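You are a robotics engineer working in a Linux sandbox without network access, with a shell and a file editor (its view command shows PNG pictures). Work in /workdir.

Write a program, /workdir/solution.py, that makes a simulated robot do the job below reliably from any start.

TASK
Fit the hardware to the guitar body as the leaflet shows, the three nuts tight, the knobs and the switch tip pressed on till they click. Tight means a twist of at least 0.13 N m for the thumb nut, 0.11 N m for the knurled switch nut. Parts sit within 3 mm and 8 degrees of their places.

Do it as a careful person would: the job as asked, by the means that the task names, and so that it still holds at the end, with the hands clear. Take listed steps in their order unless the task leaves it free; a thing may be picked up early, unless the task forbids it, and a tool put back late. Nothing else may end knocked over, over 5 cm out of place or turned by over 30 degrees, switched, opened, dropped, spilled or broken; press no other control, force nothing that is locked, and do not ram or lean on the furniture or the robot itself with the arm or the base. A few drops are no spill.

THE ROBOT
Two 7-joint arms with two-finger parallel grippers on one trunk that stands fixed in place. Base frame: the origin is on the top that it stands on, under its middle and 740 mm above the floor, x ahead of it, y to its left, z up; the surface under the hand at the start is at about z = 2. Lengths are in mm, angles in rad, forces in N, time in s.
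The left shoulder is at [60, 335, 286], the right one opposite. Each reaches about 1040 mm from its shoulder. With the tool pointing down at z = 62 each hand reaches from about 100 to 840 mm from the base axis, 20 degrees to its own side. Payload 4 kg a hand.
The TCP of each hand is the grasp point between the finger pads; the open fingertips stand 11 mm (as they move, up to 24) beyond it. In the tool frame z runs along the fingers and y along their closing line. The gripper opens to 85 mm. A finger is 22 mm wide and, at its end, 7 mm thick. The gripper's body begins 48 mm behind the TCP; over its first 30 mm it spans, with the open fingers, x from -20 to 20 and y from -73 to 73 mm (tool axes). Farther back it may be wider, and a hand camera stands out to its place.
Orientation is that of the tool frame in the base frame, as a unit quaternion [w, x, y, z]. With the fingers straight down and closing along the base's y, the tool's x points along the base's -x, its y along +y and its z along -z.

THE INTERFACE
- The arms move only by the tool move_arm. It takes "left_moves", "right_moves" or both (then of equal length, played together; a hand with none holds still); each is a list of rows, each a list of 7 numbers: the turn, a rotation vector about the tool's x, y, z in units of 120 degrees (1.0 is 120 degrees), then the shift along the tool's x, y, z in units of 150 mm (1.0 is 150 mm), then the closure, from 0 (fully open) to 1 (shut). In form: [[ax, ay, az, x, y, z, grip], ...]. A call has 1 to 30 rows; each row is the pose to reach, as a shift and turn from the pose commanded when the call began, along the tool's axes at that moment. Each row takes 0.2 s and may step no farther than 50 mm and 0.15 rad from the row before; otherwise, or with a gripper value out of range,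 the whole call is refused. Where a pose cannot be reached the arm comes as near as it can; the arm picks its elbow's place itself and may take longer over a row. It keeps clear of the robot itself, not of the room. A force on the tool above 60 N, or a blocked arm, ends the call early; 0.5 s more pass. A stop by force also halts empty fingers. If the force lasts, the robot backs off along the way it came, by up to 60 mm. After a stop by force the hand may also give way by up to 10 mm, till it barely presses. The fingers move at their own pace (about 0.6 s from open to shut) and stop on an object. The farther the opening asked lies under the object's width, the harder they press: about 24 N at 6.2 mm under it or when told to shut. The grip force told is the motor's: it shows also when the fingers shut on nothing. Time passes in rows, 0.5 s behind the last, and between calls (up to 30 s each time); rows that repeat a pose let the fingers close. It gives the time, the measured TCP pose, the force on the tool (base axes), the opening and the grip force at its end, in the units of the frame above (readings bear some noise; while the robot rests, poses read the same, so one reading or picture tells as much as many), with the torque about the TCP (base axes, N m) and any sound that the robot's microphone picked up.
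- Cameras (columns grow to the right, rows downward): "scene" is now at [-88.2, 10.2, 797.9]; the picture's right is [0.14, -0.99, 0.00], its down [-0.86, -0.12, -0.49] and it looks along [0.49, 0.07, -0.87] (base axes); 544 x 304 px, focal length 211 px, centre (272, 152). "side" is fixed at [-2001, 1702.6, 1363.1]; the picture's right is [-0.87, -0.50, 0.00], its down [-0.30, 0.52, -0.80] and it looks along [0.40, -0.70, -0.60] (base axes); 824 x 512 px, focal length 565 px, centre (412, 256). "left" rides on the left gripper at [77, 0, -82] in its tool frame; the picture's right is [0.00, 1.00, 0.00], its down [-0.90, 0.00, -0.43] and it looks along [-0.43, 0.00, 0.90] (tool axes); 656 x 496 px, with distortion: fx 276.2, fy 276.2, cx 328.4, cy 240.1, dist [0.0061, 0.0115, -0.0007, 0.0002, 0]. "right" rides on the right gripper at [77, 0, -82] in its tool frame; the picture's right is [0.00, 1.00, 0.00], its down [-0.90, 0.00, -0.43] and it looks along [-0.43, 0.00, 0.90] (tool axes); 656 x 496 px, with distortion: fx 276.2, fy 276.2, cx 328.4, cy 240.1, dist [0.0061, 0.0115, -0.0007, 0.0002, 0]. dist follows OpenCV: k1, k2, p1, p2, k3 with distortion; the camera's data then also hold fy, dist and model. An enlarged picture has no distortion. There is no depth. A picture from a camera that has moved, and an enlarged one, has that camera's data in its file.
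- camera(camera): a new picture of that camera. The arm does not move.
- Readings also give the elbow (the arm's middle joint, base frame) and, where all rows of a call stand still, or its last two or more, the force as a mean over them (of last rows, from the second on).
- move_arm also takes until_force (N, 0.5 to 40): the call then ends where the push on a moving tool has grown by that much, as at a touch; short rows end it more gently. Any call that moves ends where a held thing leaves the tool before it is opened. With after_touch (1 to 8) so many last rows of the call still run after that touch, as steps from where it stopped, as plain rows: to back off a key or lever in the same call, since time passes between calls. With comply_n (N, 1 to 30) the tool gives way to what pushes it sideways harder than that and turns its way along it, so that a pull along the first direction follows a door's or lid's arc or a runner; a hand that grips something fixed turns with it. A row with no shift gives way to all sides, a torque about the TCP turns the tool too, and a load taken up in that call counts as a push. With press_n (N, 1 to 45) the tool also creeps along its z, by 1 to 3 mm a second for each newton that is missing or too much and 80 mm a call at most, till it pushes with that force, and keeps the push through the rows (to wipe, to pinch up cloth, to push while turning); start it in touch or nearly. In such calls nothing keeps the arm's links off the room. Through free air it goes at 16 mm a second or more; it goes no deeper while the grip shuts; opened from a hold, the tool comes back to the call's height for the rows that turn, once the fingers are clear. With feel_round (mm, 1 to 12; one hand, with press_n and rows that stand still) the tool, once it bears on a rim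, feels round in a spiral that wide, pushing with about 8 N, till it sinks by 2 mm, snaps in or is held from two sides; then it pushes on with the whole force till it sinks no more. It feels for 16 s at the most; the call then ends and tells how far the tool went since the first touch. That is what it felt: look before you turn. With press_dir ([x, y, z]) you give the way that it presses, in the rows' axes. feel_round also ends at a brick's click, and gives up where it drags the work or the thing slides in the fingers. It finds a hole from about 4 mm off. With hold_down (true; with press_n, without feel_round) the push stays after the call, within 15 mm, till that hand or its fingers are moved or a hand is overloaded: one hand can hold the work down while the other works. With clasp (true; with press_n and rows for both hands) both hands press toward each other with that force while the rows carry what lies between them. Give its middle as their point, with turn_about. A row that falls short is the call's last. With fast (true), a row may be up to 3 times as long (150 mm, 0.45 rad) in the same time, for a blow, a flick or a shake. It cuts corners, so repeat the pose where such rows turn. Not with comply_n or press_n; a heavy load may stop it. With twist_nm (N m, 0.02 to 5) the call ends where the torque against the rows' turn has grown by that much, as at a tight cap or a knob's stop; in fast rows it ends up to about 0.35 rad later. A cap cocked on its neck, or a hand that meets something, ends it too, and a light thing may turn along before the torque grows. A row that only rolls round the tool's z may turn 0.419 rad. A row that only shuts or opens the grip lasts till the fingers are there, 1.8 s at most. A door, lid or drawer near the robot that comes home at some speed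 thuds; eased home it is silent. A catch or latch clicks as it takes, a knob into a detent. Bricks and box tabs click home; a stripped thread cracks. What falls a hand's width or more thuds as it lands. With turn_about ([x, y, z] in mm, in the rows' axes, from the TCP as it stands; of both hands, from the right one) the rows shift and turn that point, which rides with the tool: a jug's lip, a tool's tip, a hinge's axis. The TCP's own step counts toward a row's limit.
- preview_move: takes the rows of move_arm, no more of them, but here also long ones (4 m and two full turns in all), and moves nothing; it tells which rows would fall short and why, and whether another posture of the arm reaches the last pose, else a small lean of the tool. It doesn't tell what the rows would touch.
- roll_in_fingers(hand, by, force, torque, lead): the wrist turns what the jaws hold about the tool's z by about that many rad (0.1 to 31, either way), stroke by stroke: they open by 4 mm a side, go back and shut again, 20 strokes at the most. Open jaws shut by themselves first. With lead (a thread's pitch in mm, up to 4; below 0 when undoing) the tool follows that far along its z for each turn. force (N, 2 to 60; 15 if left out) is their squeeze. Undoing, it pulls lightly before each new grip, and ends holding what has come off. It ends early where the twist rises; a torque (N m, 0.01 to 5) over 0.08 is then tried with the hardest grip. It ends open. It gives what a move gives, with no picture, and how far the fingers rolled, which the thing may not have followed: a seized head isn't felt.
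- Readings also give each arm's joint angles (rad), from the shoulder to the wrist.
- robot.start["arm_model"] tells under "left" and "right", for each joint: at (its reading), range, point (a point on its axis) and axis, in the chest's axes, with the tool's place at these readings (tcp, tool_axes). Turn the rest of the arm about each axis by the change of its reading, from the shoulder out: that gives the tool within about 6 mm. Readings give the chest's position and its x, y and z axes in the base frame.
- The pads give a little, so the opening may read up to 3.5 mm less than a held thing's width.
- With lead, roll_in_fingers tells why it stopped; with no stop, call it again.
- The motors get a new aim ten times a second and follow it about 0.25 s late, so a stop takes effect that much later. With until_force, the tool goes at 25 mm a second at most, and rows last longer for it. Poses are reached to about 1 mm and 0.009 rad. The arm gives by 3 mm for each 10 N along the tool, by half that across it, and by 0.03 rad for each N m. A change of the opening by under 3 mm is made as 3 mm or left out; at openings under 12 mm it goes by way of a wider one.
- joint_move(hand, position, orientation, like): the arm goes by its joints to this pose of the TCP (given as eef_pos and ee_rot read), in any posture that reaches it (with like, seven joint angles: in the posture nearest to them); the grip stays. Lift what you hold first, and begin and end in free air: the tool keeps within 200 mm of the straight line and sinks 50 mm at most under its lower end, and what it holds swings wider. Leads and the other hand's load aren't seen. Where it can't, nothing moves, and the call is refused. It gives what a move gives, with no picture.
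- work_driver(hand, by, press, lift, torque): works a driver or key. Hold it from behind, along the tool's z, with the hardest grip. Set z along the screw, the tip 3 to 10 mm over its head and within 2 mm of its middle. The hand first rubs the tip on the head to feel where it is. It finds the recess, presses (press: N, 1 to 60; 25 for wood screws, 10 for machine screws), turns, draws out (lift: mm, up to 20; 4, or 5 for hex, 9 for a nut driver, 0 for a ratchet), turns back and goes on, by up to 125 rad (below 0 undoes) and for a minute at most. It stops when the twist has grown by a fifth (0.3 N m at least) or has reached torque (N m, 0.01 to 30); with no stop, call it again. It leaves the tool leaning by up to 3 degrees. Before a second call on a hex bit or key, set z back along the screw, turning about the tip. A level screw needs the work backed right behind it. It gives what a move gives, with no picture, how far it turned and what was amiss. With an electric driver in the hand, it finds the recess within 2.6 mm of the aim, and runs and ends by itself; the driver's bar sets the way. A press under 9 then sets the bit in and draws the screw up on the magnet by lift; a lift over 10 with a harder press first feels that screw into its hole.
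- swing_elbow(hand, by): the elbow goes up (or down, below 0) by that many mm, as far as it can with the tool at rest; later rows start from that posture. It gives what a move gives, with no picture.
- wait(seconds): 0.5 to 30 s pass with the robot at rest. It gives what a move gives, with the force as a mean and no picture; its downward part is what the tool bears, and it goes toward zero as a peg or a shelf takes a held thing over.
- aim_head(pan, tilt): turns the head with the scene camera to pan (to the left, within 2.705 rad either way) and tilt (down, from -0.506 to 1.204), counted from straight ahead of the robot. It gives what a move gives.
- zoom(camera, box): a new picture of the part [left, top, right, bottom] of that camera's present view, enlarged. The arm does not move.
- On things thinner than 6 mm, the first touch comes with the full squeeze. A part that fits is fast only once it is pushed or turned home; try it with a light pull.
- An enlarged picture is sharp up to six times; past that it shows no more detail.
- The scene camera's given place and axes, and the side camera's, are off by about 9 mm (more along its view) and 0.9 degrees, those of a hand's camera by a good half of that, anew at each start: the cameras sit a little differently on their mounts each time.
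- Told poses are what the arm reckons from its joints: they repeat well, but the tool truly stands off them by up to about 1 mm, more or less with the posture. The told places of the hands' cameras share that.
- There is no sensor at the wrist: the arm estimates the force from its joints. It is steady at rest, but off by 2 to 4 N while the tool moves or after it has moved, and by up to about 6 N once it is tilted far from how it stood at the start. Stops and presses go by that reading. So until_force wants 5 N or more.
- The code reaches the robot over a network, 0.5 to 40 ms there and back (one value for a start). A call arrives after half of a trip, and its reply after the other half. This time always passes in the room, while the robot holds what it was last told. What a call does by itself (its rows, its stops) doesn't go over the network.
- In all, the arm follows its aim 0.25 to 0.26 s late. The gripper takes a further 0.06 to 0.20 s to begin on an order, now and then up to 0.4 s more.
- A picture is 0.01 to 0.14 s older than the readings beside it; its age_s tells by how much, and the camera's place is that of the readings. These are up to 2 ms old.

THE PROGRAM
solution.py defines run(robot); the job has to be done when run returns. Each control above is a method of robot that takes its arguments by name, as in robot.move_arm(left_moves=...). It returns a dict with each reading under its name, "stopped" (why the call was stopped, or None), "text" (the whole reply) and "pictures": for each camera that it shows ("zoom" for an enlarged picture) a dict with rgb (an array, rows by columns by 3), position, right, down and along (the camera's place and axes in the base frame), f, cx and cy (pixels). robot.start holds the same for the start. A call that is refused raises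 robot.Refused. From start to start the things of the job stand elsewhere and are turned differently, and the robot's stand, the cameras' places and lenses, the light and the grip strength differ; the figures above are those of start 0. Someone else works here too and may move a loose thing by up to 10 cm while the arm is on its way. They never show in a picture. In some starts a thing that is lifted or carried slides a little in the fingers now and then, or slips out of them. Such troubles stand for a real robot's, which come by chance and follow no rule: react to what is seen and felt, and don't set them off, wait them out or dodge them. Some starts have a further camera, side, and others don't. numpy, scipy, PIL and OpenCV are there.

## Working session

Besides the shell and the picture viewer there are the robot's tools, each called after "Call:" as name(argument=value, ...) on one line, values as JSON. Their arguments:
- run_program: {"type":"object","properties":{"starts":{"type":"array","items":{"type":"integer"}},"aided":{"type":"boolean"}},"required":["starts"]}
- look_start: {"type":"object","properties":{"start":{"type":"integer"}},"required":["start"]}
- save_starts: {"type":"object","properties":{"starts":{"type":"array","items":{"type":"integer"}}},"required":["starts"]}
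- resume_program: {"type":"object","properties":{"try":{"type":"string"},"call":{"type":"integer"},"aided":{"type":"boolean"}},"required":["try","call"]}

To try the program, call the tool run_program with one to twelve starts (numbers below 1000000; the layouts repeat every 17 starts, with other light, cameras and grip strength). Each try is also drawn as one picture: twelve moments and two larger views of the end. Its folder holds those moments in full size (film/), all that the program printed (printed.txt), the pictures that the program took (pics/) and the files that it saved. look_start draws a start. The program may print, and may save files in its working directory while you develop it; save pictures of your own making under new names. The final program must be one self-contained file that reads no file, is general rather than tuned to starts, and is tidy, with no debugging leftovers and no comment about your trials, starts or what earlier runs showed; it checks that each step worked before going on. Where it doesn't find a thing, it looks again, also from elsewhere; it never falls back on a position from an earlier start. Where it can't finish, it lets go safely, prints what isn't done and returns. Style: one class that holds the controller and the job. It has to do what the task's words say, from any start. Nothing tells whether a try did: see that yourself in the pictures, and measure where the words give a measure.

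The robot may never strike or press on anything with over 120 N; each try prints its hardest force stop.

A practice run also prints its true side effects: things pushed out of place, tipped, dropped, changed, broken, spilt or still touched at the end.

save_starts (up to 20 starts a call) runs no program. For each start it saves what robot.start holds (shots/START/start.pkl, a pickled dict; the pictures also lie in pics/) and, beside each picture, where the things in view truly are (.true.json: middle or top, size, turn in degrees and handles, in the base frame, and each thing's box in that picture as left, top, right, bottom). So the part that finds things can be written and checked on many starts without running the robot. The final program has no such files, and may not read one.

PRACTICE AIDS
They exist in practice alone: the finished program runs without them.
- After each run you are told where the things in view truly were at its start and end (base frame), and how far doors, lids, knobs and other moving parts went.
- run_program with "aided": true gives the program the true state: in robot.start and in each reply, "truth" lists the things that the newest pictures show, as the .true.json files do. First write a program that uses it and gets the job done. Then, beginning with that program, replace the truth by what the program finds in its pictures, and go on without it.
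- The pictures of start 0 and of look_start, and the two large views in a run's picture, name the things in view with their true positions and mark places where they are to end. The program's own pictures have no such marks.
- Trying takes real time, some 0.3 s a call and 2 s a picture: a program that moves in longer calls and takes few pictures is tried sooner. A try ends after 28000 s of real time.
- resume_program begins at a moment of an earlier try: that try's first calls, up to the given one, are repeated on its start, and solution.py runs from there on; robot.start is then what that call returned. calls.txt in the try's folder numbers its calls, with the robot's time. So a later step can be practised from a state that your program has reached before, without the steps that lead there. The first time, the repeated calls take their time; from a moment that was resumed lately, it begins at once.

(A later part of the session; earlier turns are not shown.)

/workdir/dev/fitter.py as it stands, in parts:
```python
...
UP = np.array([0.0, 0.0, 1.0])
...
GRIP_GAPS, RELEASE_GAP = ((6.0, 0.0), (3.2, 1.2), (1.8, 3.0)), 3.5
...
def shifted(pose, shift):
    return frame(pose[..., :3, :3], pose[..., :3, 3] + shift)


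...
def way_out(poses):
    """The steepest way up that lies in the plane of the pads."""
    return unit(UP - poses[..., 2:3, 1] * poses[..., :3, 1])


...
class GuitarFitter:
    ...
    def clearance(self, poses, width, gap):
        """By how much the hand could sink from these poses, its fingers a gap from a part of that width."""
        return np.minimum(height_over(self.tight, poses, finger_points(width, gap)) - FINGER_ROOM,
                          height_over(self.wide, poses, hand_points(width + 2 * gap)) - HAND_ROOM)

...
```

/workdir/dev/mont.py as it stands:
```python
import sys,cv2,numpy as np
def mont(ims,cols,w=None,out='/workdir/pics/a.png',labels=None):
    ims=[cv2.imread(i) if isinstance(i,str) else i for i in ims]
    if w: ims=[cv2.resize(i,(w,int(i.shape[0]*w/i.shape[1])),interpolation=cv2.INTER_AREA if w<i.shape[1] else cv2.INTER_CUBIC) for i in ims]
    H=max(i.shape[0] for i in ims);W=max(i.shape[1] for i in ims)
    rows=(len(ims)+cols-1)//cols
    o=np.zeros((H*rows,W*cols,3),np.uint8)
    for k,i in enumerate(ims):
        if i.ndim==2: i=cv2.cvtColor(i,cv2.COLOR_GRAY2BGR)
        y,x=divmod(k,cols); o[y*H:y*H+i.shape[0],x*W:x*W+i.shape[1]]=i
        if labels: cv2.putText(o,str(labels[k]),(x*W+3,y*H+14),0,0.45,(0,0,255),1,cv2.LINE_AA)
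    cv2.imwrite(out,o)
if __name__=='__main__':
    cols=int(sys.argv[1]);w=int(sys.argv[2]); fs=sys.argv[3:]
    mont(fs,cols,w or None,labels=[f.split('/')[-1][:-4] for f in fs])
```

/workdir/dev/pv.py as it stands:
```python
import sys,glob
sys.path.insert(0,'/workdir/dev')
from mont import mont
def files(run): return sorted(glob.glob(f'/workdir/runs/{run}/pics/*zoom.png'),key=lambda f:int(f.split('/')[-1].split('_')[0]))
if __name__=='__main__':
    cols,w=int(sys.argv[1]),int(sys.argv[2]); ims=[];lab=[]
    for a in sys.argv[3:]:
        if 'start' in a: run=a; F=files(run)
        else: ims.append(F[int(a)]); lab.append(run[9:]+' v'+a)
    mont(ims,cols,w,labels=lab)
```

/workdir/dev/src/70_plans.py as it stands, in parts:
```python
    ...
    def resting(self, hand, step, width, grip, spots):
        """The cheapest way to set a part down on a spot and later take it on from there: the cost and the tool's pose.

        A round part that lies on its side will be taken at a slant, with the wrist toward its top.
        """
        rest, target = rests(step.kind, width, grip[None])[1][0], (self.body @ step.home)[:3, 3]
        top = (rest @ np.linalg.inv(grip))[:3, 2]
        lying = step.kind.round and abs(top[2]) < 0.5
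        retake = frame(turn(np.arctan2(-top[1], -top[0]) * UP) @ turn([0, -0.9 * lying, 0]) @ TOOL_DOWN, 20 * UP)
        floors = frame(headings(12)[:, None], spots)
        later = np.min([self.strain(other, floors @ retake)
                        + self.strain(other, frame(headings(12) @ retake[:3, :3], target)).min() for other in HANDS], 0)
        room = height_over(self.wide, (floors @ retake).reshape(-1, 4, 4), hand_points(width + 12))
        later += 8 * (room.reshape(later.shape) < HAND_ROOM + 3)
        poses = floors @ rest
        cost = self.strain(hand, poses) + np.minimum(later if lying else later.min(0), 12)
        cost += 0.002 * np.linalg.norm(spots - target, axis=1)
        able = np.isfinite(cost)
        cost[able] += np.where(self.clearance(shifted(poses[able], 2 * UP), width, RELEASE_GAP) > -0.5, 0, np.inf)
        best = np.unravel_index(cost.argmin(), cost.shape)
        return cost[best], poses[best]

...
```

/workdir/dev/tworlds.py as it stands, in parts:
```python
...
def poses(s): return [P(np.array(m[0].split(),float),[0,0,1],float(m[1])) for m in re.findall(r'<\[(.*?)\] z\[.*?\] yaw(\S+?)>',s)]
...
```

```bash
cd /workdir/dev; cat src/80_job.py; cat logged.py build.sh
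```

```text
    # -------------------------------------------------------------- handling

    def drag(self, part):
        """Draws a hemmed-in part into the open: between the fingers, by its window, or under the fingertips."""
        self.forget(part)
        skin, middle = carry(part.pose, part.kind.skin), carry(part.pose, part.kind.middle)
        shift = self.opening_for(skin)
        if part.kind.round or part.kind is PICKUP_RING:
            opening, slip = (np.hypot(*part.kind.size[1:]) + 6, 0) if part.kind.round else (0, 12 * unit(shift))
            height = self.tight[cells(skin)].min() + part.kind.size[2] / 12
            hand, pose = self.touching([*middle[:2], height], opening, shift, slack=5)
            self.travel(hand, shifted(pose, 35 * UP), opening)
            self.line(hand, pose, step=2.5, rest=1, until_force=TOUCH_FORCE)
            self.set_fingers(hand, 0)
            self.line(hand, shifted(self.aim[hand], shift + slip + UP), step=4, rest=1, until_force=LIFTING_FORCE)
        else:
            crest = skin[skin[:, 2] > skin[:, 2].max() - 1]
            crest = crest[np.linalg.norm(crest - crest.mean(0), axis=1).argmin()]
            opening, (hand, pose) = 0, self.touching(crest, 0, shift)
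            self.travel(hand, shifted(pose, 35 * UP), opening)
            self.line(hand, shifted(pose, -1.5 * UP), step=2.5, until_force=5.0)
            start = self.aim[hand]
            self.bear_down(hand, TOUCH_FORCE, [start] * 4 + self.steps([start, shifted(start, shift)], 2.5))
        self.let_go(hand, opening)
        self.recover(middle + shift, part.kind)

    def pick(self, plan):
        """Takes a loose part, once a last look has shown that it is still there."""
        hand, part, kind = plan.hand, plan.part, plan.part.kind
        out, grip = way_out(plan.pose), np.linalg.inv(part.pose) @ plan.pose
        hover, opening = shifted(plan.pose, (kind.size[2] + 28) * out), plan.width + 2 * plan.gap
        self.travel(hand, hover, FULL_OPENING if self.clearance(hover[None], FULL_OPENING, 4)[0] > 0 else opening)
        view = self.look(hand, carry(part.pose, kind.middle), kind.radius + 12)
        seen = refit([view], kind, part.pose, [2, 2, 0.4, 0.01, 0.01, 1e-3 if kind.round else 0.03], [2.5, 1.5, 0.8, 0.4])
        if seen.share < PERHAPS:
            self.forget(part)
            raise RuntimeError("it is no longer where it was")
        goal = seen.pose @ grip
        self.line(hand, shifted(goal, (kind.size[2] + 12) * out), opening, rest=3)
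        if not self.line(hand, goal, step=4, rest=1, until_force=TOUCH_FORCE):
            if (self.aim[hand][:3, 3] - goal[:3, 3]) @ out > 2.5:
                self.line(hand, shifted(self.aim[hand], 45 * out))
                self.forget(part)
                self.doubted.append(carry(part.pose, kind.middle))
                raise RuntimeError("the fingers met something on the way to it")
            self.line(hand, shifted(self.aim[hand], 0.7 * out))
        grip = np.linalg.inv(seen.pose) @ self.aim[hand]
        self.set_fingers(hand, 0)
        self.forget(part)
        if not -4.5 < self.opening(hand) - plan.width < 1.5:
            self.let_go(hand, opening)
            self.doubted.append(carry(part.pose, kind.middle))
            raise RuntimeError("the fingers did not close on it as they should")
        self.held[hand] = SimpleNamespace(kind=kind, grip=grip, width=plan.width, down=-goal[2, :3], fits=plan.direct)
        if not self.line(hand, shifted(self.aim[hand], 14 * UP), step=4, until_force=LIFTING_FORCE):
            self.let_go(hand, opening)
            raise RuntimeError("it does not come free")
        self.last_seen = None
        self.line(hand, shifted(self.aim[hand], 36 * unit(out + UP)), step=10)

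    def let_go(self, hand, opening):
        """Opens the fingers and draws them back."""
        self.held[hand] = None
        self.set_fingers(hand, opening)
        self.line(hand, shifted(self.aim[hand], 40 * way_out(self.aim[hand])), step=8, rest=3)

    def recover(self, point, kind):
        """Measures a part that was let go near a point; if it isn't there, it will be sought round about."""
        self.last_seen = point
        part = self.examine(point, kind, 20)
        if part:
            self.last_seen = None
        return part

    def check_grip(self, hand):
        """Measures how the part lies between the pads."""
        part = self.held[hand]
        kind, pose = part.kind, np.linalg.inv(part.grip)
        view = self.look(hand, carry(self.reading(hand) @ pose, kind.middle), kind.radius + 12)
        view.eye = self.mount[hand]
        seen = find_in_fingers(view, kind, pose, np.array([part.down, -view.tool[2, :3]]))
        if seen.share < PERHAPS:
            part.fits = False
            raise RuntimeError("it does not lie in the fingers as it should")
        part.grip = np.linalg.inv(seen.pose)

    def set_down(self, hand, step):
        """Sets the held part down on a free spot, as nearly upright as its grip allows, and measures it there."""
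        part = self.held[hand]
        cost, goal = self.resting(hand, step, part.width, part.grip, self.free_spots(part.kind))
        if not np.isfinite(cost):
            raise RuntimeError("there is no spot to set it down on")
        self.travel(hand, shifted(goal, 25 * UP))
        self.line(hand, shifted(goal, -(0.5 + 1.5 * abs(goal[2, 1])) * UP), step=2.5, rest=2, until_force=TOUCH_FORCE)
        point = carry(self.aim[hand] @ np.linalg.inv(part.grip), part.kind.middle)
        self.detours += 1
        if abs(goal[2, 1]) > 0.3:
            # The lower finger is drawn out level from under the part, while the upper one nudges it over.
            self.held[hand] = None
            self.set_fingers(hand, part.width + 4)
            self.line(hand, shifted(self.aim[hand], 3 * UP - 44 * goal[2, 1] * goal[:3, 1] * [1, 1, 0]), step=2)
        self.let_go(hand, part.width + 2 * RELEASE_GAP + 4)
        self.recover(point, part.kind)

    def locate_place(self, hand, step):
        """The body's pose as this hand sees it at the place of a step."""
        centre, radius = step.home[:3, 3] * [1, 1, 0], step.kind.radius + 3
        for again in (False, True):
            views = self.stereo(carry(self.body, centre + 8 * UP), radius + 14, [hand])
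            edges = body_edges(self.done, centre, radius)
            body = fit(views, self.body, edges, centre, [1.5, 1.5, 0.7, 1e-4, 1e-4, 1e-4 if step.kind.round else 0.004],
                       [2, 1.2, 0.7, 0.4, 0.3])
            if np.divide(*edge_support(views, body, edges)) > (0.25 if again else 0.4):
                return body
            self.track_body(hand)
        return self.body

    def upright_grip(self, hand, step):
        """The grip to reckon with: a nut is taken to be in line with the tool if it nearly is."""
        part = self.held[hand]
        pose = np.linalg.inv(part.grip)
        if step.twist and angle_between(pose[:3, 2], -UP) < 0.1:
            middle = carry(pose, part.kind.middle)
            pose = frame(turn(swing(pose[:3, 2], -UP)), middle) @ shifted(pose, -middle)
        return np.linalg.inv(pose)

    def seat_of(self, hand, step, body):
        """The tool's pose with the held part home, and how far above it the fingers have to stay."""
        grip = self.upright_grip(hand, step)
        cost, spin, lift = self.fitting(hand, step, self.held[hand].width, grip[None], slack=1.5)
        if not np.isfinite(cost[0]):
            self.held[hand].fits = False
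            raise RuntimeError("it cannot be fitted from this grip")
        return body @ step.home @ spin[0] @ grip, lift[0]

    def insert(self, hand, step):
        """Sets the held part on its place; all but a nut is let go there."""
        body = self.locate_place(hand, step)
        self.travel(hand, shifted(self.seat_of(hand, step, body)[0], (step.depth + 20) * UP))
        self.check_grip(hand)
        seat, lift = self.seat_of(hand, step, body)
        self.travel(hand, shifted(seat, (step.depth + 12) * UP))
        self.clicked = False
        self.line(hand, shifted(seat, (lift - 0.5) * UP), step=2, rest=2, until_force=TOUCH_FORCE)
        if self.aim[hand][2, 3] - seat[2, 3] > max(step.depth - 3, lift + 1.5):
            self.bear_down(hand, SEATING_FORCE, [self.aim[hand]] * 6, feel_round=3)
        self.placed = SimpleNamespace(hand=hand, home=body @ step.home, seat=seat, rise=0.0, tries=0, fast=True,
                                      opening=self.held[hand].width + 2 * RELEASE_GAP)
        if not step.twist:
            self.let_go(hand, self.placed.opening)

    def bear_down(self, hand, force, poses, **options):
        """Runs through the poses while pushing straight down with a force, then eases off."""
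        if self.play(hand, poses, press_n=force, press_dir=(-self.aim[hand][2, :3]).tolist(), **options):
            pose = self.reading(hand)
            self.aim[hand] = shifted(pose, -ARM_GIVE * force * UP)
            self.line(hand, pose)

    def screw_down(self, step, placed):
        """Rolls a nut down its thread till it is tight; fingers that have let it go first come round it again."""
        hand = placed.hand
        if not self.held[hand]:
            self.travel(hand, shifted(placed.seat, (step.depth + 25) * UP), placed.opening)
            self.line(hand, shifted(placed.seat, placed.rise * UP), step=2, rest=2, until_force=TOUCH_FORCE)
        self.held[hand] = None
        for _ in range(5):
            self.state = self.robot.roll_in_fingers(hand=hand, by=25.0, force=15.0, torque=step.twist, lead=THREAD_PITCH)
            if self.state["stopped"]:
                break
        placed.fast = "rose to the torque" in (self.state["stopped"] or "")
        self.aim[hand] = self.reading(hand)
        self.let_go(hand, placed.opening)

    def press_home(self, step, placed):
        """Presses on the top of a part with the shut fingertips, to make it click."""
        hand, seat = self.touching(carry(placed.home, step.kind.size[2] * UP))
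        self.travel(hand, shifted(seat, (step.depth + 14) * UP), 0)
        self.line(hand, shifted(seat, -16 * UP), step=1.5, until_force=CLICK_FORCE + 4 * placed.tries)
        self.line(hand, shifted(seat, 45 * UP), step=10, rest=3)
        placed.hand, placed.fast = hand, self.clicked

    def inspect(self, step, placed):
        """The sighting of a part that stands in line with its place, if it does; else it is a loose part again."""
        kind, home = step.kind, placed.home

        def in_line(part):
            miss = np.linalg.inv(placed.home) @ part.pose
            return (part.kind is kind and part.share > PROBABLY and np.hypot(*miss[:2, 3]) < 2 and miss[2, 2] > 0.995
                    and (kind.round or abs(miss[0, 1]) < 0.08))

        views = self.stereo(carry(home, kind.middle), kind.radius + 14, [placed.hand])
        seen = likeliest([refit(views, kind, shifted(home, rise * UP), [1, 1, 3, 0.05, 0.05, 0.02], [2, 1.2, 0.7, 0.4])
                          for rise in np.arange(0, step.depth + 3, 3)])
        if not in_line(seen):
            seen = self.recover(home[:3, 3], kind)
        if seen and not in_line(seen):
            self.track_body(placed.hand)
            placed.home = self.body @ step.home
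            placed.seat = placed.home @ np.linalg.inv(home) @ placed.seat
        return seen if seen and in_line(seen) else None

    # --------------------------------------------------------------- the job

    def fetch(self, step):
        """Brings a loose part one move nearer to its place."""
        if not any(self.held.values()):
            plan = self.plan(step)
            if not plan:
                return self.drag(max(self.loose_parts(step.kind), key=lambda part: part.share))
            self.pick(plan)
        hand = next(hand for hand in HANDS if self.held[hand])
        return self.insert(hand, step) if self.held[hand].fits else self.set_down(hand, step)

    def attempt(self, step):
        """Goes on with a step from the state that it is in; tells whether the part is fitted now."""
        if not self.placed:
            self.fetch(step)
        placed = self.placed
        if not placed:
            return False
        if step.twist:
            self.screw_down(step, placed)
        elif step.clicks:
            self.press_home(step, placed)
        seen, self.placed = self.inspect(step, placed), None
        if not seen:
            raise RuntimeError("it does not sit on its place")
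        placed.rise, placed.tries = seen.pose[2, 3] - placed.home[2, 3], placed.tries + 1
        self.loose = [part for part in self.loose if part is not seen]
        if abs(placed.rise) < 2.2 and (placed.fast or placed.tries == 3):
            self.unsure += [] if placed.fast else [step.kind.name]
            return True
        if (step.twist or step.clicks) and placed.tries < 3:
            self.placed = placed
        else:
            self.note(seen)
        raise RuntimeError("it is not home yet")

    def persist(self, name, action):
        """Repeats an action till it tells that it is done; tells whether that came about."""
        self.setbacks, self.detours, self.doubted, self.unreached = 0, 0, [], {hand: [] for hand in HANDS}
        for _ in range(ATTEMPTS):
            try:
                if action():
                    return True
            except (RuntimeError, self.robot.Refused) as trouble:
                print(f"{name}: {trouble}")
                self.setbacks += 1
        return False

    def prepare(self):
        for hand in HANDS:
            if self.mount[hand] is CAMERA_MOUNT:
                self.calibrate(hand)
        self.find_bench()
        return True

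    def withdraw(self):
        """Sets down what a hand still holds, and takes both hands away from the work."""
        for hand in sorted(HANDS, key=lambda hand: not self.held[hand]):
            if self.held[hand]:
                self.set_down(hand, STEPS[len(self.done)])
        for hand in HANDS:
            self.park(hand)
        return True

    def run(self):
        if self.persist("the bench", self.prepare):
            for step in STEPS:
                if not self.persist(step.kind.name, lambda: self.attempt(step)):
                    break
                self.done.append(step)
                self.draw_heights()
        self.persist("the hands", self.withdraw)
        undone = [step.kind.name for step in STEPS[len(self.done):]]
        print("Not fitted: " + ", ".join(undone) if undone else "All parts are fitted.")
        if self.unsure:
            print("In place, but not known to be tight or to have clicked: " + ", ".join(self.unsure))


def run(robot):
    GuitarFitter(robot).run()

# ---- development logging
import pickle, time, traceback, re
np.set_printoptions(precision=2, suppress=True, linewidth=250)
LOG=open('log.txt','w'); VIEWS=[]; DEPTH=[0]
def say(*a): print(' '*DEPTH[0]+' '.join(str(x) for x in a),file=LOG,flush=True)
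def brief(x):
    if isinstance(x,np.ndarray):
        if x.shape==(4,4): return f"<{x[:3,3]} z{x[:3,2]} yaw{np.degrees(np.arctan2(x[1,0],x[0,0])):.2f}>"
        return str(x) if x.size<8 else f"arr{x.shape}"
    if isinstance(x,SimpleNamespace):
        if hasattr(x,'skin'): return x.name
        if hasattr(x,'rgb'): return f"v{getattr(x,'index','')}"
        if hasattr(x,'depth'): return f"step{[s is x for s in STEPS].index(True)}"
        return '{'+' '.join(f"{k}={brief(v)}" for k,v in vars(x).items())+'}'
    if isinstance(x,(list,tuple)): return '['+' '.join(brief(v) for v in x[:13])+']'
    if isinstance(x,float): return f"{x:.3f}".rstrip('0')
    return 'fn' if callable(x) else str(x)
class Abort(Exception): pass
class Rec:
    def __init__(s,r): s._r=r; s.start=r.start; s.Refused=r.Refused; s.nz=0; s.n=0; s.t=0; s.truth=[]
    def __getattr__(s,n):
        f=getattr(s._r,n)
        def g(**k):
            try: o=f(**k)
            except s.Refused as e: say('REFUSED',n,e); raise
            s.n+=1; s.t=o.get('t',getattr(s,'t',0))
            if s.t>6200 or s.nz>480: raise Abort('too long')
            if n=='preview_move':
                if 'short' in o['text']: say('PREVIEW',len(list(k.values())[0]),o['text'][:250])
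                return o
            if n=='zoom': s.nz+=1; s.truth=o.get('truth') or []
            h=k.get('hand') or ('left' if 'left_moves' in k else 'right')
            opt={a:b for a,b in k.items() if not a.endswith('moves')}
            extra={a:b for a,b in o.items() if not a.startswith(('left','right','chest','head')) and a not in('text','pictures','t','truth','stopped','stops so far') and not a.startswith('stopped')}
            if n in('move_arm','roll_in_fingers','joint_move') and (opt or o.get('stopped') or extra):
                say(f"#{s.n} {n} {h} {brief(list(opt.values()))} -> t{o['t']} {o[h+'_eef_pos']} F{o[h+'_force']} M{o[h+'_moment']} w{o[h+'_grip_width']} STOP={str(o.get('stopped'))[:95]} {extra}")
                if n=='roll_in_fingers' or 'press_n' in k: say('   TEXT',' | '.join(l for l in o['text'].split('\n') if not l.startswith(('left_','right_','chest','head','t:','truth','left joints','right joints'))) [:700])
            return o
        return g
def traced(f,name,method):
    def g(*a,**k):
        args=brief(list(a[1:] if method else a)+list(k.values()))
        if name in NEST: say(f"{name} {args}"+(f" #{a[0].robot.n} t{getattr(a[0].robot,'t',0)} cpu{time.process_time():.0f}" if method else '')); DEPTH[0]+=1
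        try: r=f(*a,**k)
        except RuntimeError as e:
            if name in NEST: say('!!',e)
            raise
        finally: DEPTH[0]-=name in NEST
        if name in NEST:
            if r is not None: say(' =',brief(r))
        else: say(f"{name} {args} = {brief(r)}")
        if name in AFTER: say(' ',AFTER[name](r,*a))
        return r
    return g
def truth_of(f,kind,p):
    c=[t for t in f.robot.truth if t['name']==kind.name]
    if not c: return ''
    t=min(c,key=lambda t:np.linalg.norm(np.array(t['centre'])-p)); return f"TRUE {t['centre']} yaw{t['yaw']} T{t['tilt']} z{t['foot_top_z']}"
NEST='calibrate track_body find_bench find_boards measure_body take_stock examine attempt plan drag pick check_grip set_down locate_place insert bear_down screw_down press_home inspect withdraw'.split()
AFTER=dict(calibrate=lambda r,f,h:f"mount {f.mount[h][:3,3]-CAMERA_MOUNT[:3,3]}",
  measure_body=lambda r,f,*a:f"body {brief(f.body)} boards {brief(f.boards)} leaflet {brief(f.leaflet)}",
  pick=lambda r,f,p:f"width {f.opening(p.hand)} inhand {brief(np.linalg.inv(f.held[p.hand].grip))}",
  check_grip=lambda r,f,h:f"inhand {brief(np.linalg.inv(f.held[h].grip))} "+truth_of(f,f.held[h].kind,f.aim[h][:3,3])+f" est {carry(f.aim[h]@np.linalg.inv(f.held[h].grip),f.held[h].kind.middle)}",
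  examine=lambda r,f,p,k,*a:"examined "+(truth_of(f,r.kind,r.pose[:3,3])+f" est {carry(r.pose,r.kind.middle)} {r.kind.name} {r.share:.2f} z{r.pose[:3,2]}" if r else f"nothing for {k.name} at {p}"),
  inspect=lambda r,f,s,p:"inspected "+(f"{r.share:.2f} {within(p.home,r.pose[:3,3])} " if r else 'NONE ')+truth_of(f,s.kind,p.home[:3,3])+f" home {carry(p.home,s.kind.middle)} fast={p.fast}")
for _n in NEST+['seat_of','unwind','touching']:
    if hasattr(GuitarFitter,_n): setattr(GuitarFitter,_n,traced(getattr(GuitarFitter,_n),_n,True))
_pic=GuitarFitter.picture
def _picture(f,hand,box):
    before=f.aim[hand]; v=_pic(f,hand,box); v.index=f.robot.nz-1
    VIEWS.append(dict(index=v.index,hand=hand,tool=v.tool,eye=v.eye,focal=v.focal,centre=v.centre,opening=v.opening,joints=f.state[hand+'_joint angles'],call=f.robot.n))
    d=v.tool[:3,3]-before[:3,3]
    say(f"pic v{v.index} {hand} at {v.tool[:3,3].round()} tilt{np.degrees(tilt_of(v.tool)):.0f} aimerr {d} q{np.round(f.state[hand+'_joint angles'],1)}")
    return v
GuitarFitter.picture=_picture
_es=edge_support
def edge_support(views,pose,edges,tolerance=0.3):
    r=_es(views,pose,edges,tolerance)
    if 'part_edges' not in edges.__qualname__: say(f"support {edges.__qualname__[:12]} {r[0]:.0f}/{r[1]:.0f}={r[0]/(r[1]+1e-9):.2f}")
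    return r
find_pose=traced(find_pose,'find_pose',False)
_refit=refit
def refit(views,kind,pose,spread,reaches):
    r=_refit(views,kind,pose,spread,reaches)
    if spread[0]!=5: say(f"refit {brief(views)} moved {r.pose[:3,3]-pose[:3,3]} rot {np.degrees(rotvec(r.pose@np.linalg.inv(pose)))} share {r.share:.2f}")
    return r
_fly=GuitarFitter.fly
def _fly2(f,hand,goal,opening=None):
    r=_fly(f,hand,goal,opening)
    if not r: say('FLY failed',hand,brief(goal),'strain',f.strain(hand,goal),'at',brief(f.reading(hand)),f.state[hand+'_joint angles'])
    return r
GuitarFitter.fly=_fly2
_fif=find_in_fingers
def find_in_fingers(view,kind,pose,downs):
    r=_fif(view,kind,pose,downs); say(f"infingers moved {carry(r.pose,kind.middle)-carry(pose,kind.middle)} rot {np.degrees(rotvec(r.pose@np.linalg.inv(pose)))} share {r.share:.2f}"); return r
def run(robot):
    f=GuitarFitter(Rec(robot))
    if 'TWEAK' in globals(): TWEAK(f)
    try: f.run()
    except Exception: say(traceback.format_exc()); print(traceback.format_exc()[-600:])
    finally:
        pickle.dump(dict(views=VIEWS,body=f.body,mount=f.mount,boards=f.boards,leaflet=f.leaflet),open('log.pkl','wb')); say('END done',len(f.done),'t',f.robot.t,'cpu',time.process_time(),'calls',f.robot.n,'pics',f.robot.nz)
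#!/bin/bash
# usage: build.sh [extra dev files]
cd /workdir/dev; cat src/*.py > fitter.py; cat fitter.py "$@" > ../solution.py; mkdir -p /tmp/b; cd /tmp/b; cp /workdir/solution.py .; python3 -c "import solution"
```

```bash
cd /workdir/dev; python3 pv.py 3 600 024_start400 81 82 87 95 96 90; grep -nE "examined.*pickup ring|inspected" ../runs/024_start400/log.txt | cut -c1-220 | head -20
```

```text
85:    examined TRUE [419.0, -427.0, 14.0] yaw-7.0 T12 z[0.0, 28.0] est [ 418.71 -427.51   13.54] pickup ring 0.85 z[-0.   -0.21  0.98]
93:    examined TRUE [319.0, -239.0, 17.0] yaw-88.0 T34 z[0.0, 34.0] est [ 318.57 -240.01   13.93] pickup ring 0.54 z[0.01 0.46 0.89]
238:   inspected 0.78 [ 0.18 -0.4   1.11] TRUE [365.0, 24.0, 45.0] yaw-90.0 T0 z[32.0, 58.0] home [364.99  24.01  44.11] fast=True
278:   inspected 0.80 [ 0.1  -0.4  -0.57] TRUE [365.0, -74.0, 45.0] yaw90.0 T0 z[32.0, 58.0] home [364.52 -75.17  44.77] fast=True
306:     examined TRUE [439.0, -3.0, 50.0] yaw175.0 T180 z[46.0, 54.0] est [438.76  -3.6   49.54] pickup ring 0.91 z[-0.  0.  1.]
340:   inspected 0.74 [-0.49 -1.51 -0.08] TRUE [364.0, 25.0, 50.0] yaw90.0 T180 z[46.0, 54.0] home [365.38  24.12  49.75] fast=True
358:    examined TRUE [145.0, 87.0, 4.0] yaw1.0 T0 z[0.0, 8.0] est [145.4   87.23   2.97] pickup ring 0.85 z[-0.  0.  1.]
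387:     examined TRUE [431.0, -146.0, 50.0] yaw10.0 T0 z[46.0, 54.0] est [ 430.62 -147.06   49.13] pickup ring 0.89 z[-0.  0.  1.]
412:     examined TRUE [281.0, -230.0, 18.0] yaw-13.0 T166 z[2.0, 33.0] est [ 281.2  -230.53   16.71] pickup ring 0.85 z[-0.01  0.23  0.97]
446:   inspected 0.76 [ 0.27 -0.01 -0.27] TRUE [365.0, -75.0, 50.0] yaw-90.0 T180 z[46.0, 54.0] home [364.77 -74.7   49.79] fast=True
483:   inspected 0.78 [0.62 0.49 0.07] TRUE [457.0, -112.0, 47.0] yaw-71.0 T0 z[46.0, 48.0] home [ 456.72 -111.93   46.23] fast=True
525:   inspected 0.66 [-0.14 -0.38  0.16] TRUE [328.0, 68.0, 48.0] yaw142.0 T0 z[32.0, 64.0] home [327.37  66.99  48.14] fast=True
617:   inspected 0.61 [ 0.42 -0.2   0.74] TRUE [402.0, 68.0, 48.0] yaw27.0 T0 z[32.0, 64.0] home [401.37  66.88  47.7 ] fast=True
659:   inspected 0.80 [ 0.44 -0.15 -0.75] TRUE [365.0, 114.0, 53.0] yaw90.0 T0 z[46.0, 60.0] home [364.53 113.11  52.79] fast=True
697:   inspected 0.79 [-0.12 -0.1   0.07] TRUE [364.0, 68.0, 61.0] yaw-90.0 T0 z[54.0, 69.0] home [364.15  66.98  60.63] fast=True
760:   inspected 0.63 [-0.01  0.54  2.24] TRUE [457.0, -112.0, 54.0] yaw-97.0 T0 z[50.0, 58.0] home [ 456.22 -112.89   51.54] fast=False
775:   inspected 0.57 [-0.09  0.96 -0.21] TRUE [457.0, -112.0, 52.0] yaw-94.0 T0 z[48.0, 56.0] home [ 456.22 -112.89   51.54] fast=True
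824:   inspected 0.64 [ 0.07 -0.01  0.28] TRUE [324.0, 114.0, 66.0] yaw43.0 T0 z[60.0, 72.0] home [323.39 112.84  65.86] fast=True
871:   inspected 0.62 [-0.2  -0.66  0.99] TRUE [405.0, 115.0, 66.0] yaw-26.0 T0 z[60.0, 72.0] home [405.33 113.05  64.98] fast=True
915:   inspected 0.74 [-0.33  0.   -0.69] TRUE [457.0, -111.0, 68.0] yaw108.0 T1 z[59.0, 77.0] home [ 457.23 -111.59   67.52] fast=True
```

View /workdir/pics/a.png

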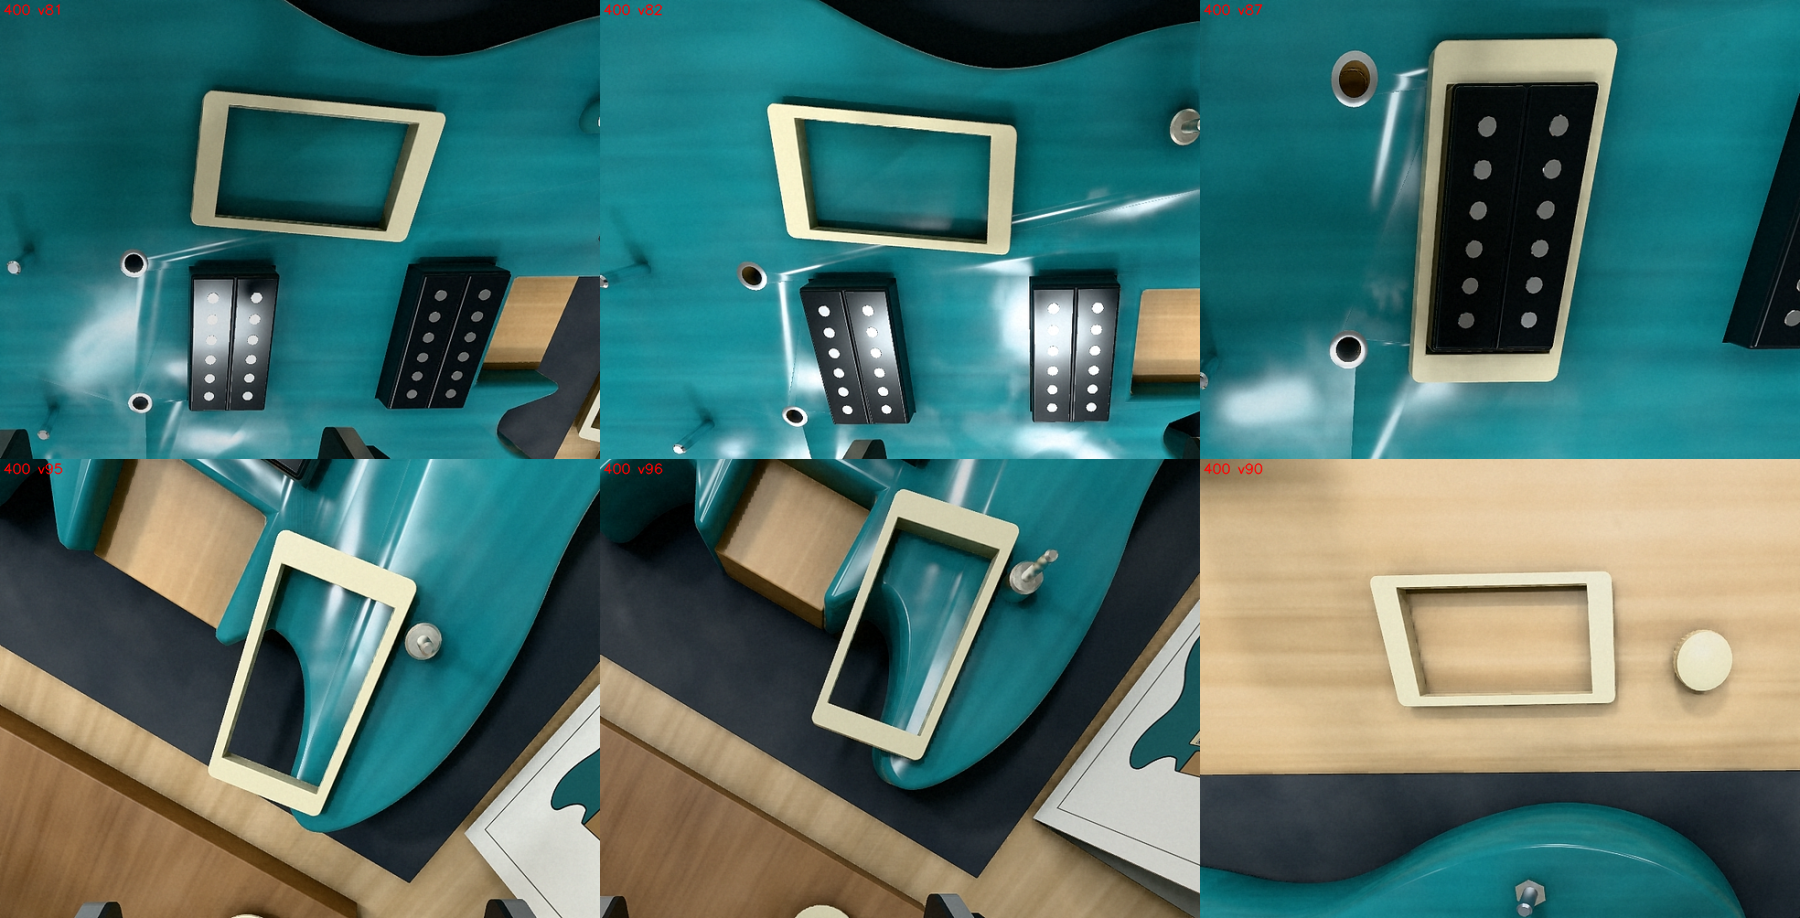

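```bash
cd /workdir/dev; grep -nE "(examined|inspected).*(switch ring|T180)" ../runs/023_start374/log.txt | cut -c1-200; grep -nE "find_pose.*switch ring" ../runs/023_start374/log.txt | cut -c1-90 | head; python3 pv.py 3 600 023_start374 94 95 132 133 | head -3
```

```text
111:    examined TRUE [483.0, -279.0, 27.0] yaw-90.0 T0 z[26.0, 28.0] est [ 484.11 -277.98   25.87] switch ring 0.79 z[-0.02 -0.    1.  ]
390:     examined nothing for switch ring at [432. -38.   0.]
400:     examined nothing for switch ring at [260. -96.   0.]
410:     examined nothing for switch ring at [388. -16.   0.]
432:     examined TRUE [431.0, -41.0, 47.0] yaw180.0 T180 z[46.0, 48.0] est [430.38 -38.54  46.31] switch ring 0.78 z[-0.01 -0.02  1.  ]
442:    examined TRUE [437.0, -38.0, 47.0] yaw-178.0 T180 z[46.0, 48.0] est [436.6  -36.27  46.68] switch ring 0.69 z[ 0.   -0.02  1.  ]
455:    examined TRUE [439.0, -31.0, 47.0] yaw-179.0 T180 z[46.0, 48.0] est [439.4  -28.7   46.54] switch ring 0.75 z[0.01 0.   1.  ]
468:    examined TRUE [444.0, -27.0, 47.0] yaw-177.0 T180 z[46.0, 48.0] est [444.35 -25.29  45.94] switch ring 0.69 z[ 0.   -0.01  1.  ]
481:    examined TRUE [449.0, -13.0, 47.0] yaw-177.0 T180 z[46.0, 48.0] est [448.95 -11.52  46.49] switch ring 0.74 z[-0. -0.  1.]
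494:    examined TRUE [451.0, -12.0, 47.0] yaw177.0 T180 z[46.0, 48.0] est [450.68 -10.44  46.56] switch ring 0.67 z[-0.01 -0.    1.  ]
507:    examined TRUE [451.0, -8.0, 47.0] yaw176.0 T180 z[46.0, 48.0] est [451.02  -6.    46.13] switch ring 0.67 z[ 0.01 -0.01  1.  ]
520:    examined TRUE [447.0, -15.0, 47.0] yaw176.0 T180 z[46.0, 48.0] est [447.35 -12.93  46.06] switch ring 0.65 z[ 0.01 -0.    1.  ]
533:    examined TRUE [443.0, -23.0, 47.0] yaw174.0 T180 z[46.0, 48.0] est [443.46 -21.92  46.15] switch ring 0.66 z[0.01 0.   1.  ]
546:    examined TRUE [447.0, -17.0, 47.0] yaw174.0 T180 z[46.0, 48.0] est [447.2  -15.07  46.58] switch ring 0.75 z[ 0.   -0.01  1.  ]
559:    examined TRUE [444.0, -23.0, 47.0] yaw174.0 T180 z[46.0, 48.0] est [444.43 -21.68  46.66] switch ring 0.68 z[-0.  0.  1.]
572:    examined TRUE [448.0, -18.0, 47.0] yaw176.0 T180 z[46.0, 48.0] est [448.22 -16.27  46.41] switch ring 0.72 z[ 0.01 -0.01  1.  ]
585:    examined TRUE [446.0, -26.0, 47.0] yaw174.0 T180 z[46.0, 48.0] est [445.79 -24.02  46.8 ] switch ring 0.74 z[0.   0.01 1.  ]
598:    examined TRUE [446.0, -20.0, 47.0] yaw173.0 T180 z[46.0, 48.0] est [446.44 -18.66  46.61] switch ring 0.72 z[ 0.01 -0.01  1.  ]
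611:    examined TRUE [446.0, -22.0, 47.0] yaw173.0 T180 z[46.0, 48.0] est [446.56 -20.5   46.65] switch ring 0.67 z[-0.01  0.    1.  ]
624:    examined TRUE [446.0, -33.0, 47.0] yaw173.0 T180 z[46.0, 48.0] est [446.08 -31.21  46.52] switch ring 0.74 z[0.01 0.   1.  ]
109:   find_pose [[v40 v41] switch ring [ 484.  -278.    23.5] [0 17.5 25.5] 16.25] = {kin
118:   find_pose [[v42 v43] switch ring [566.   312.    14.75] [0 17.5 25.5] 14.75] = {kin
127:   find_pose [[v44 v45] switch ring [250.   336.    14.75] [0 17.5 25.5] 14.75] = {kin
148:   find_pose [[v50 v51] switch ring [112.   164.    14.75] [0 17.5 25.5] 16.] = {kind=
159:   find_pose [[v52 v53] switch ring [362.   258.    14.75] [0 17.5 25.5] 16.] = {kind=
389:    find_pose [[v94 v95] switch ring [432.   -38.    54.84] [31.341 38.341 45.341 52.3
394:    find_pose [[v96 v97] switch ring [260.   -96.    44.34] [31.341 38.341 45.341 52.3
399:    find_pose [[v96 v97 v98] switch ring [ 247.65 -100.53   49.72] [33.165] 6] = {kind
404:    find_pose [[v99 v100] switch ring [388.   -16.    54.84] [31.341 38.341 45.341 52.
409:    find_pose [[v99 v100 v101] switch ring [376.93 -10.78  82.02] [65.669] 6] = {kind=
```

View /workdir/pics/a.png

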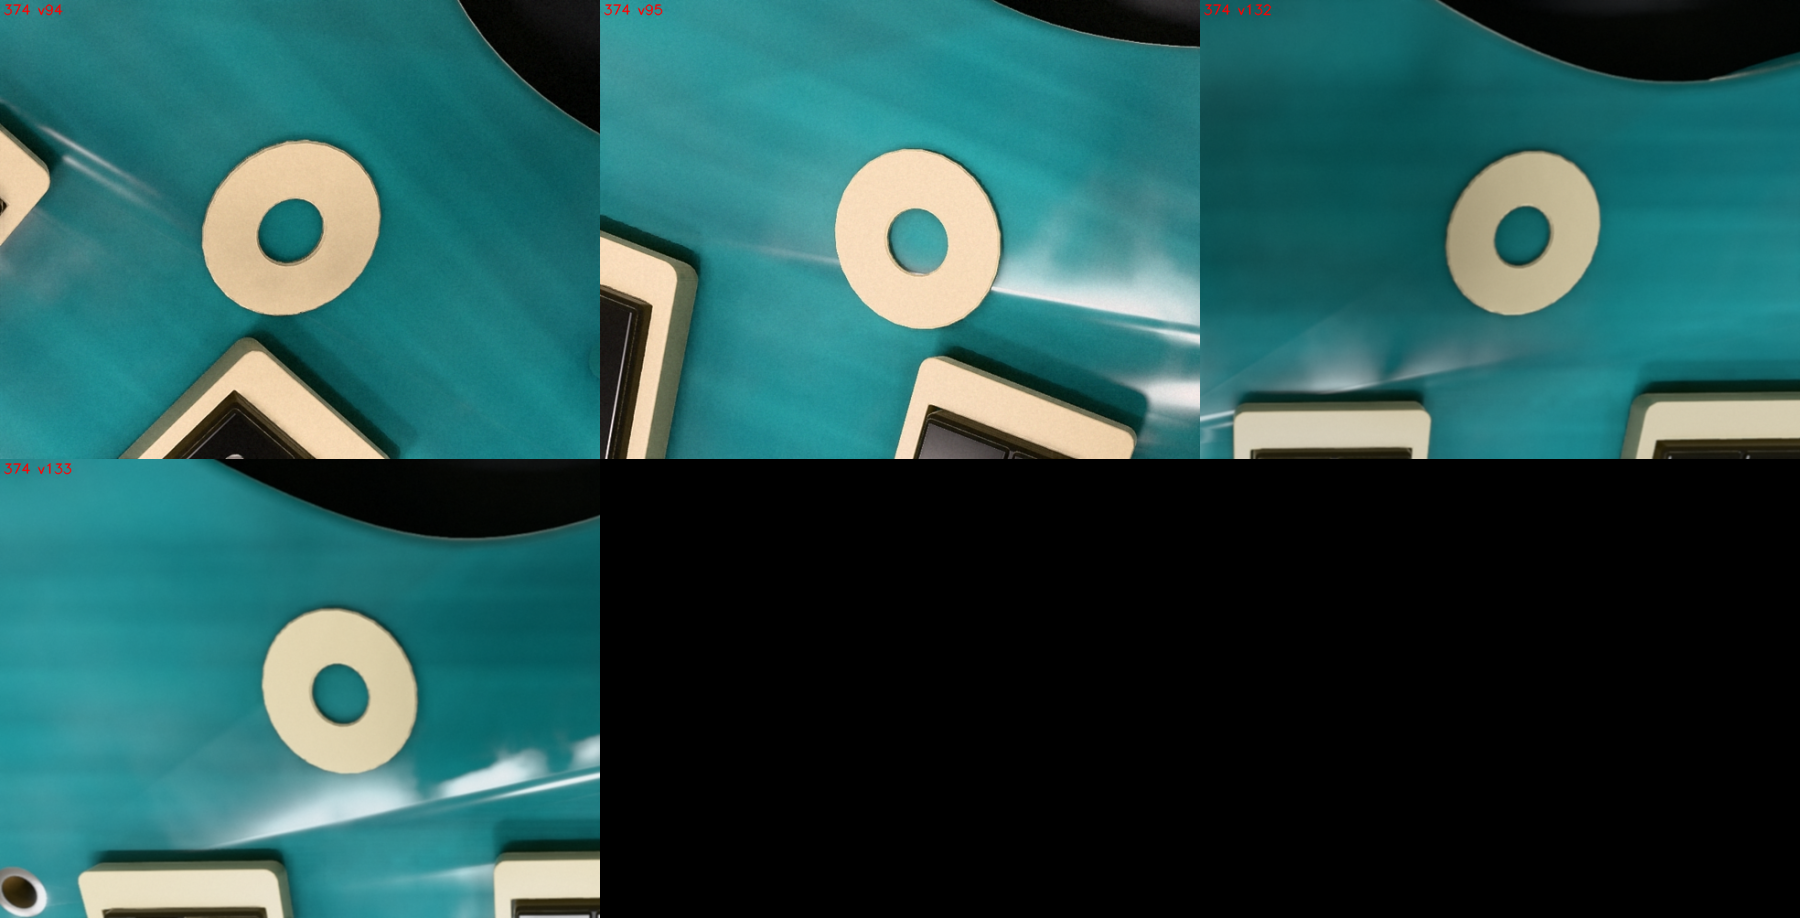

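```bash
cd /workdir/dev; python3 - <<'E'
import re
p='src/70_plans.py'; s=open(p).read()
old='''        able = np.isfinite(cost)
        cost[able] += np.where(self.clearance(shifted(poses[able], 2 * UP), width, RELEASE_GAP) > -0.5, 0, np.inf)
'''
new='''        for distance in (0, 25, 45):
            able = np.isfinite(cost)
            room = self.clearance(shifted(poses[able], 2 * UP + distance * way_out(poses[able])), width, RELEASE_GAP)
            cost[able] += np.where(room > -0.5, 0, np.inf)
'''
assert old in s; open(p,'w').write(s.replace(old,new))
E
./build.sh logged.py; export OMP_NUM_THREADS=1 OPENBLAS_NUM_THREADS=1; nproc; cat mock.py | head -120; time python3 mock.py 16 2>&1 | tail -20
```

```text
1
from wd import *
import fitter
class Refused(Exception): pass
class Mock:
    Refused=Refused
    def __init__(s): s.start=start; s.st=dict(start); s.rng=np.random.default_rng(1); s.n=0
    def pose(s,h):
        w,x,y,z=s.st[h+'_ee_rot']; return frame(Rotation.from_quat([x,y,z,w]).as_matrix(),s.st[h+'_eef_pos'])
    def out(s,**k): s.st={**s.st,'stopped':None,'text':'','heard':'',**k}; return s.st
    def move_arm(s,**k):
        h='left' if 'left_moves' in k else 'right'; R=np.array(k[h+'_moves']); assert len(R)<=30; s.n+=len(R)
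        P=frame(turn(R[:,:3]*np.radians(120)),R[:,3:6]*150); D=np.linalg.inv(np.r_[[np.eye(4)],P[:-1]])@P
        assert np.linalg.norm(D[:,:3,3],axis=1).max()<50 and np.linalg.norm(rotvec(D),axis=1).max()<.15
        p=s.pose(h)@P[-1]; x,y,z,w=Rotation.from_matrix(p[:3,:3]).as_quat(); wd=85*(1-R[-1,6])
        if wd==0: wd=getattr(s,'w',0)
        return s.out(**{h+'_eef_pos':list(p[:3,3]),h+'_ee_rot':[w,x,y,z],h+'_grip_width':wd},heard='snap' if k.get('until_force',0)>30 and s.rng.random()<2 else '')
    def preview_move(s,**k): return dict(text='')
    def wait(s,**k): return s.out()
    def joint_move(s,**k): return s.out()
    def roll_in_fingers(s,**k): return s.out(stopped='the twist at the wrist rose to the torque asked for' if s.rng.random()<2 else 'nothing')
f=world(int(sys.argv[1])); m=f.robot=Mock(); f.prepare=lambda:True
f.look=lambda h,p,r:SimpleNamespace(tool=f.aim[h],eye=f.aim[h]@CAMERA_MOUNT)
S=lambda k,p:SimpleNamespace(kind=k,pose=p,share=.8,merit=-p[2,3])
fitter.refit=lambda v,k,p,*a:S(k,p); fitter.search=lambda v,p,*a:p; fitter.fit=lambda v,p,*a:p; fitter.edge_support=lambda *a:(1,1)
from tp4 import settle
_pick=f.pick
def pick(p):
    m.w=p.width; m.drag=False
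    if p.cost>6 or not p.direct: print(f"pick {p.part.kind.name} {p.part.pose[:3,3].round()} T{tilt(p.part.pose):.0f} {p.hand} w{p.width} direct={p.direct} cost{p.cost:.0f} tilt{np.degrees(tilt_of(p.pose)):.0f} strain{f.strain(p.hand,p.pose):.1f}")
    _pick(p)
_play=f.play
def play(h,poses,opening=None,**k):
    f.intend(h,opening); path=np.array(f.steps([f.aim[h]]+list(poses),8.)); w=f.held[h].width if f.held[h] else 85*(1-f.closure[h])
    r=height_over(f.tight,path,hand_points(w)); r2=height_over(f.tight,path,finger_points(w,0))
    if r.min()<2 or (r2.min()<-4.5 and not k and not {'set_fingers','press_home'}&{x.function for x in inspect.stack()[1:4]}): print('   CLOSE',h,round(r.min()),round(r2.min()),path[r.argmin()][:3,3].round(),path[r2.argmin()][:3,3].round(),len(f.done),[x.function for x in inspect.stack()[1:5]])
    return _play(h,poses,opening,**k)
import inspect; f.play=play
f.pick=pick; _lg=f.let_go
def lg(h,o):
    if f.held[h]: m.last=f.aim[h]@np.linalg.inv(f.held[h].grip)
    _lg(h,o)
f.let_go=lg; _dr=f.drag
def dr(p): m.last=p.pose; m.drag=True; m.w=0; print('drag',p.kind.name,p.pose[:3,3].round()); _dr(p)
f.drag=dr
def ex(pt,k,d=14):
    p=settle(k,m.last); p[:2,3]+=pt[:2]-carry(p,k.middle)[:2]; return f.note(S(k,p))
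f.examine=ex
for k in KINDS:
    while f.missing(k)>0: f.note(S(k,frame(origin=[p for p in f.free_spots(k) if p[0]>120][0])))
f.run()
pick bridge [220. 257.   5.] T91 right w11 direct=False cost8 tilt1 strain0.1
pick switch tip [ 599. -528.    5.] T88 right w17 direct=False cost15 tilt2 strain0.0
pick switch tip [ 356. -504.   22.] T90 left w11.4 direct=True cost10 tilt40 strain1.1
All parts are fitted.
real	0m27.346s
user	0m26.709s
sys	0m0.620s
```

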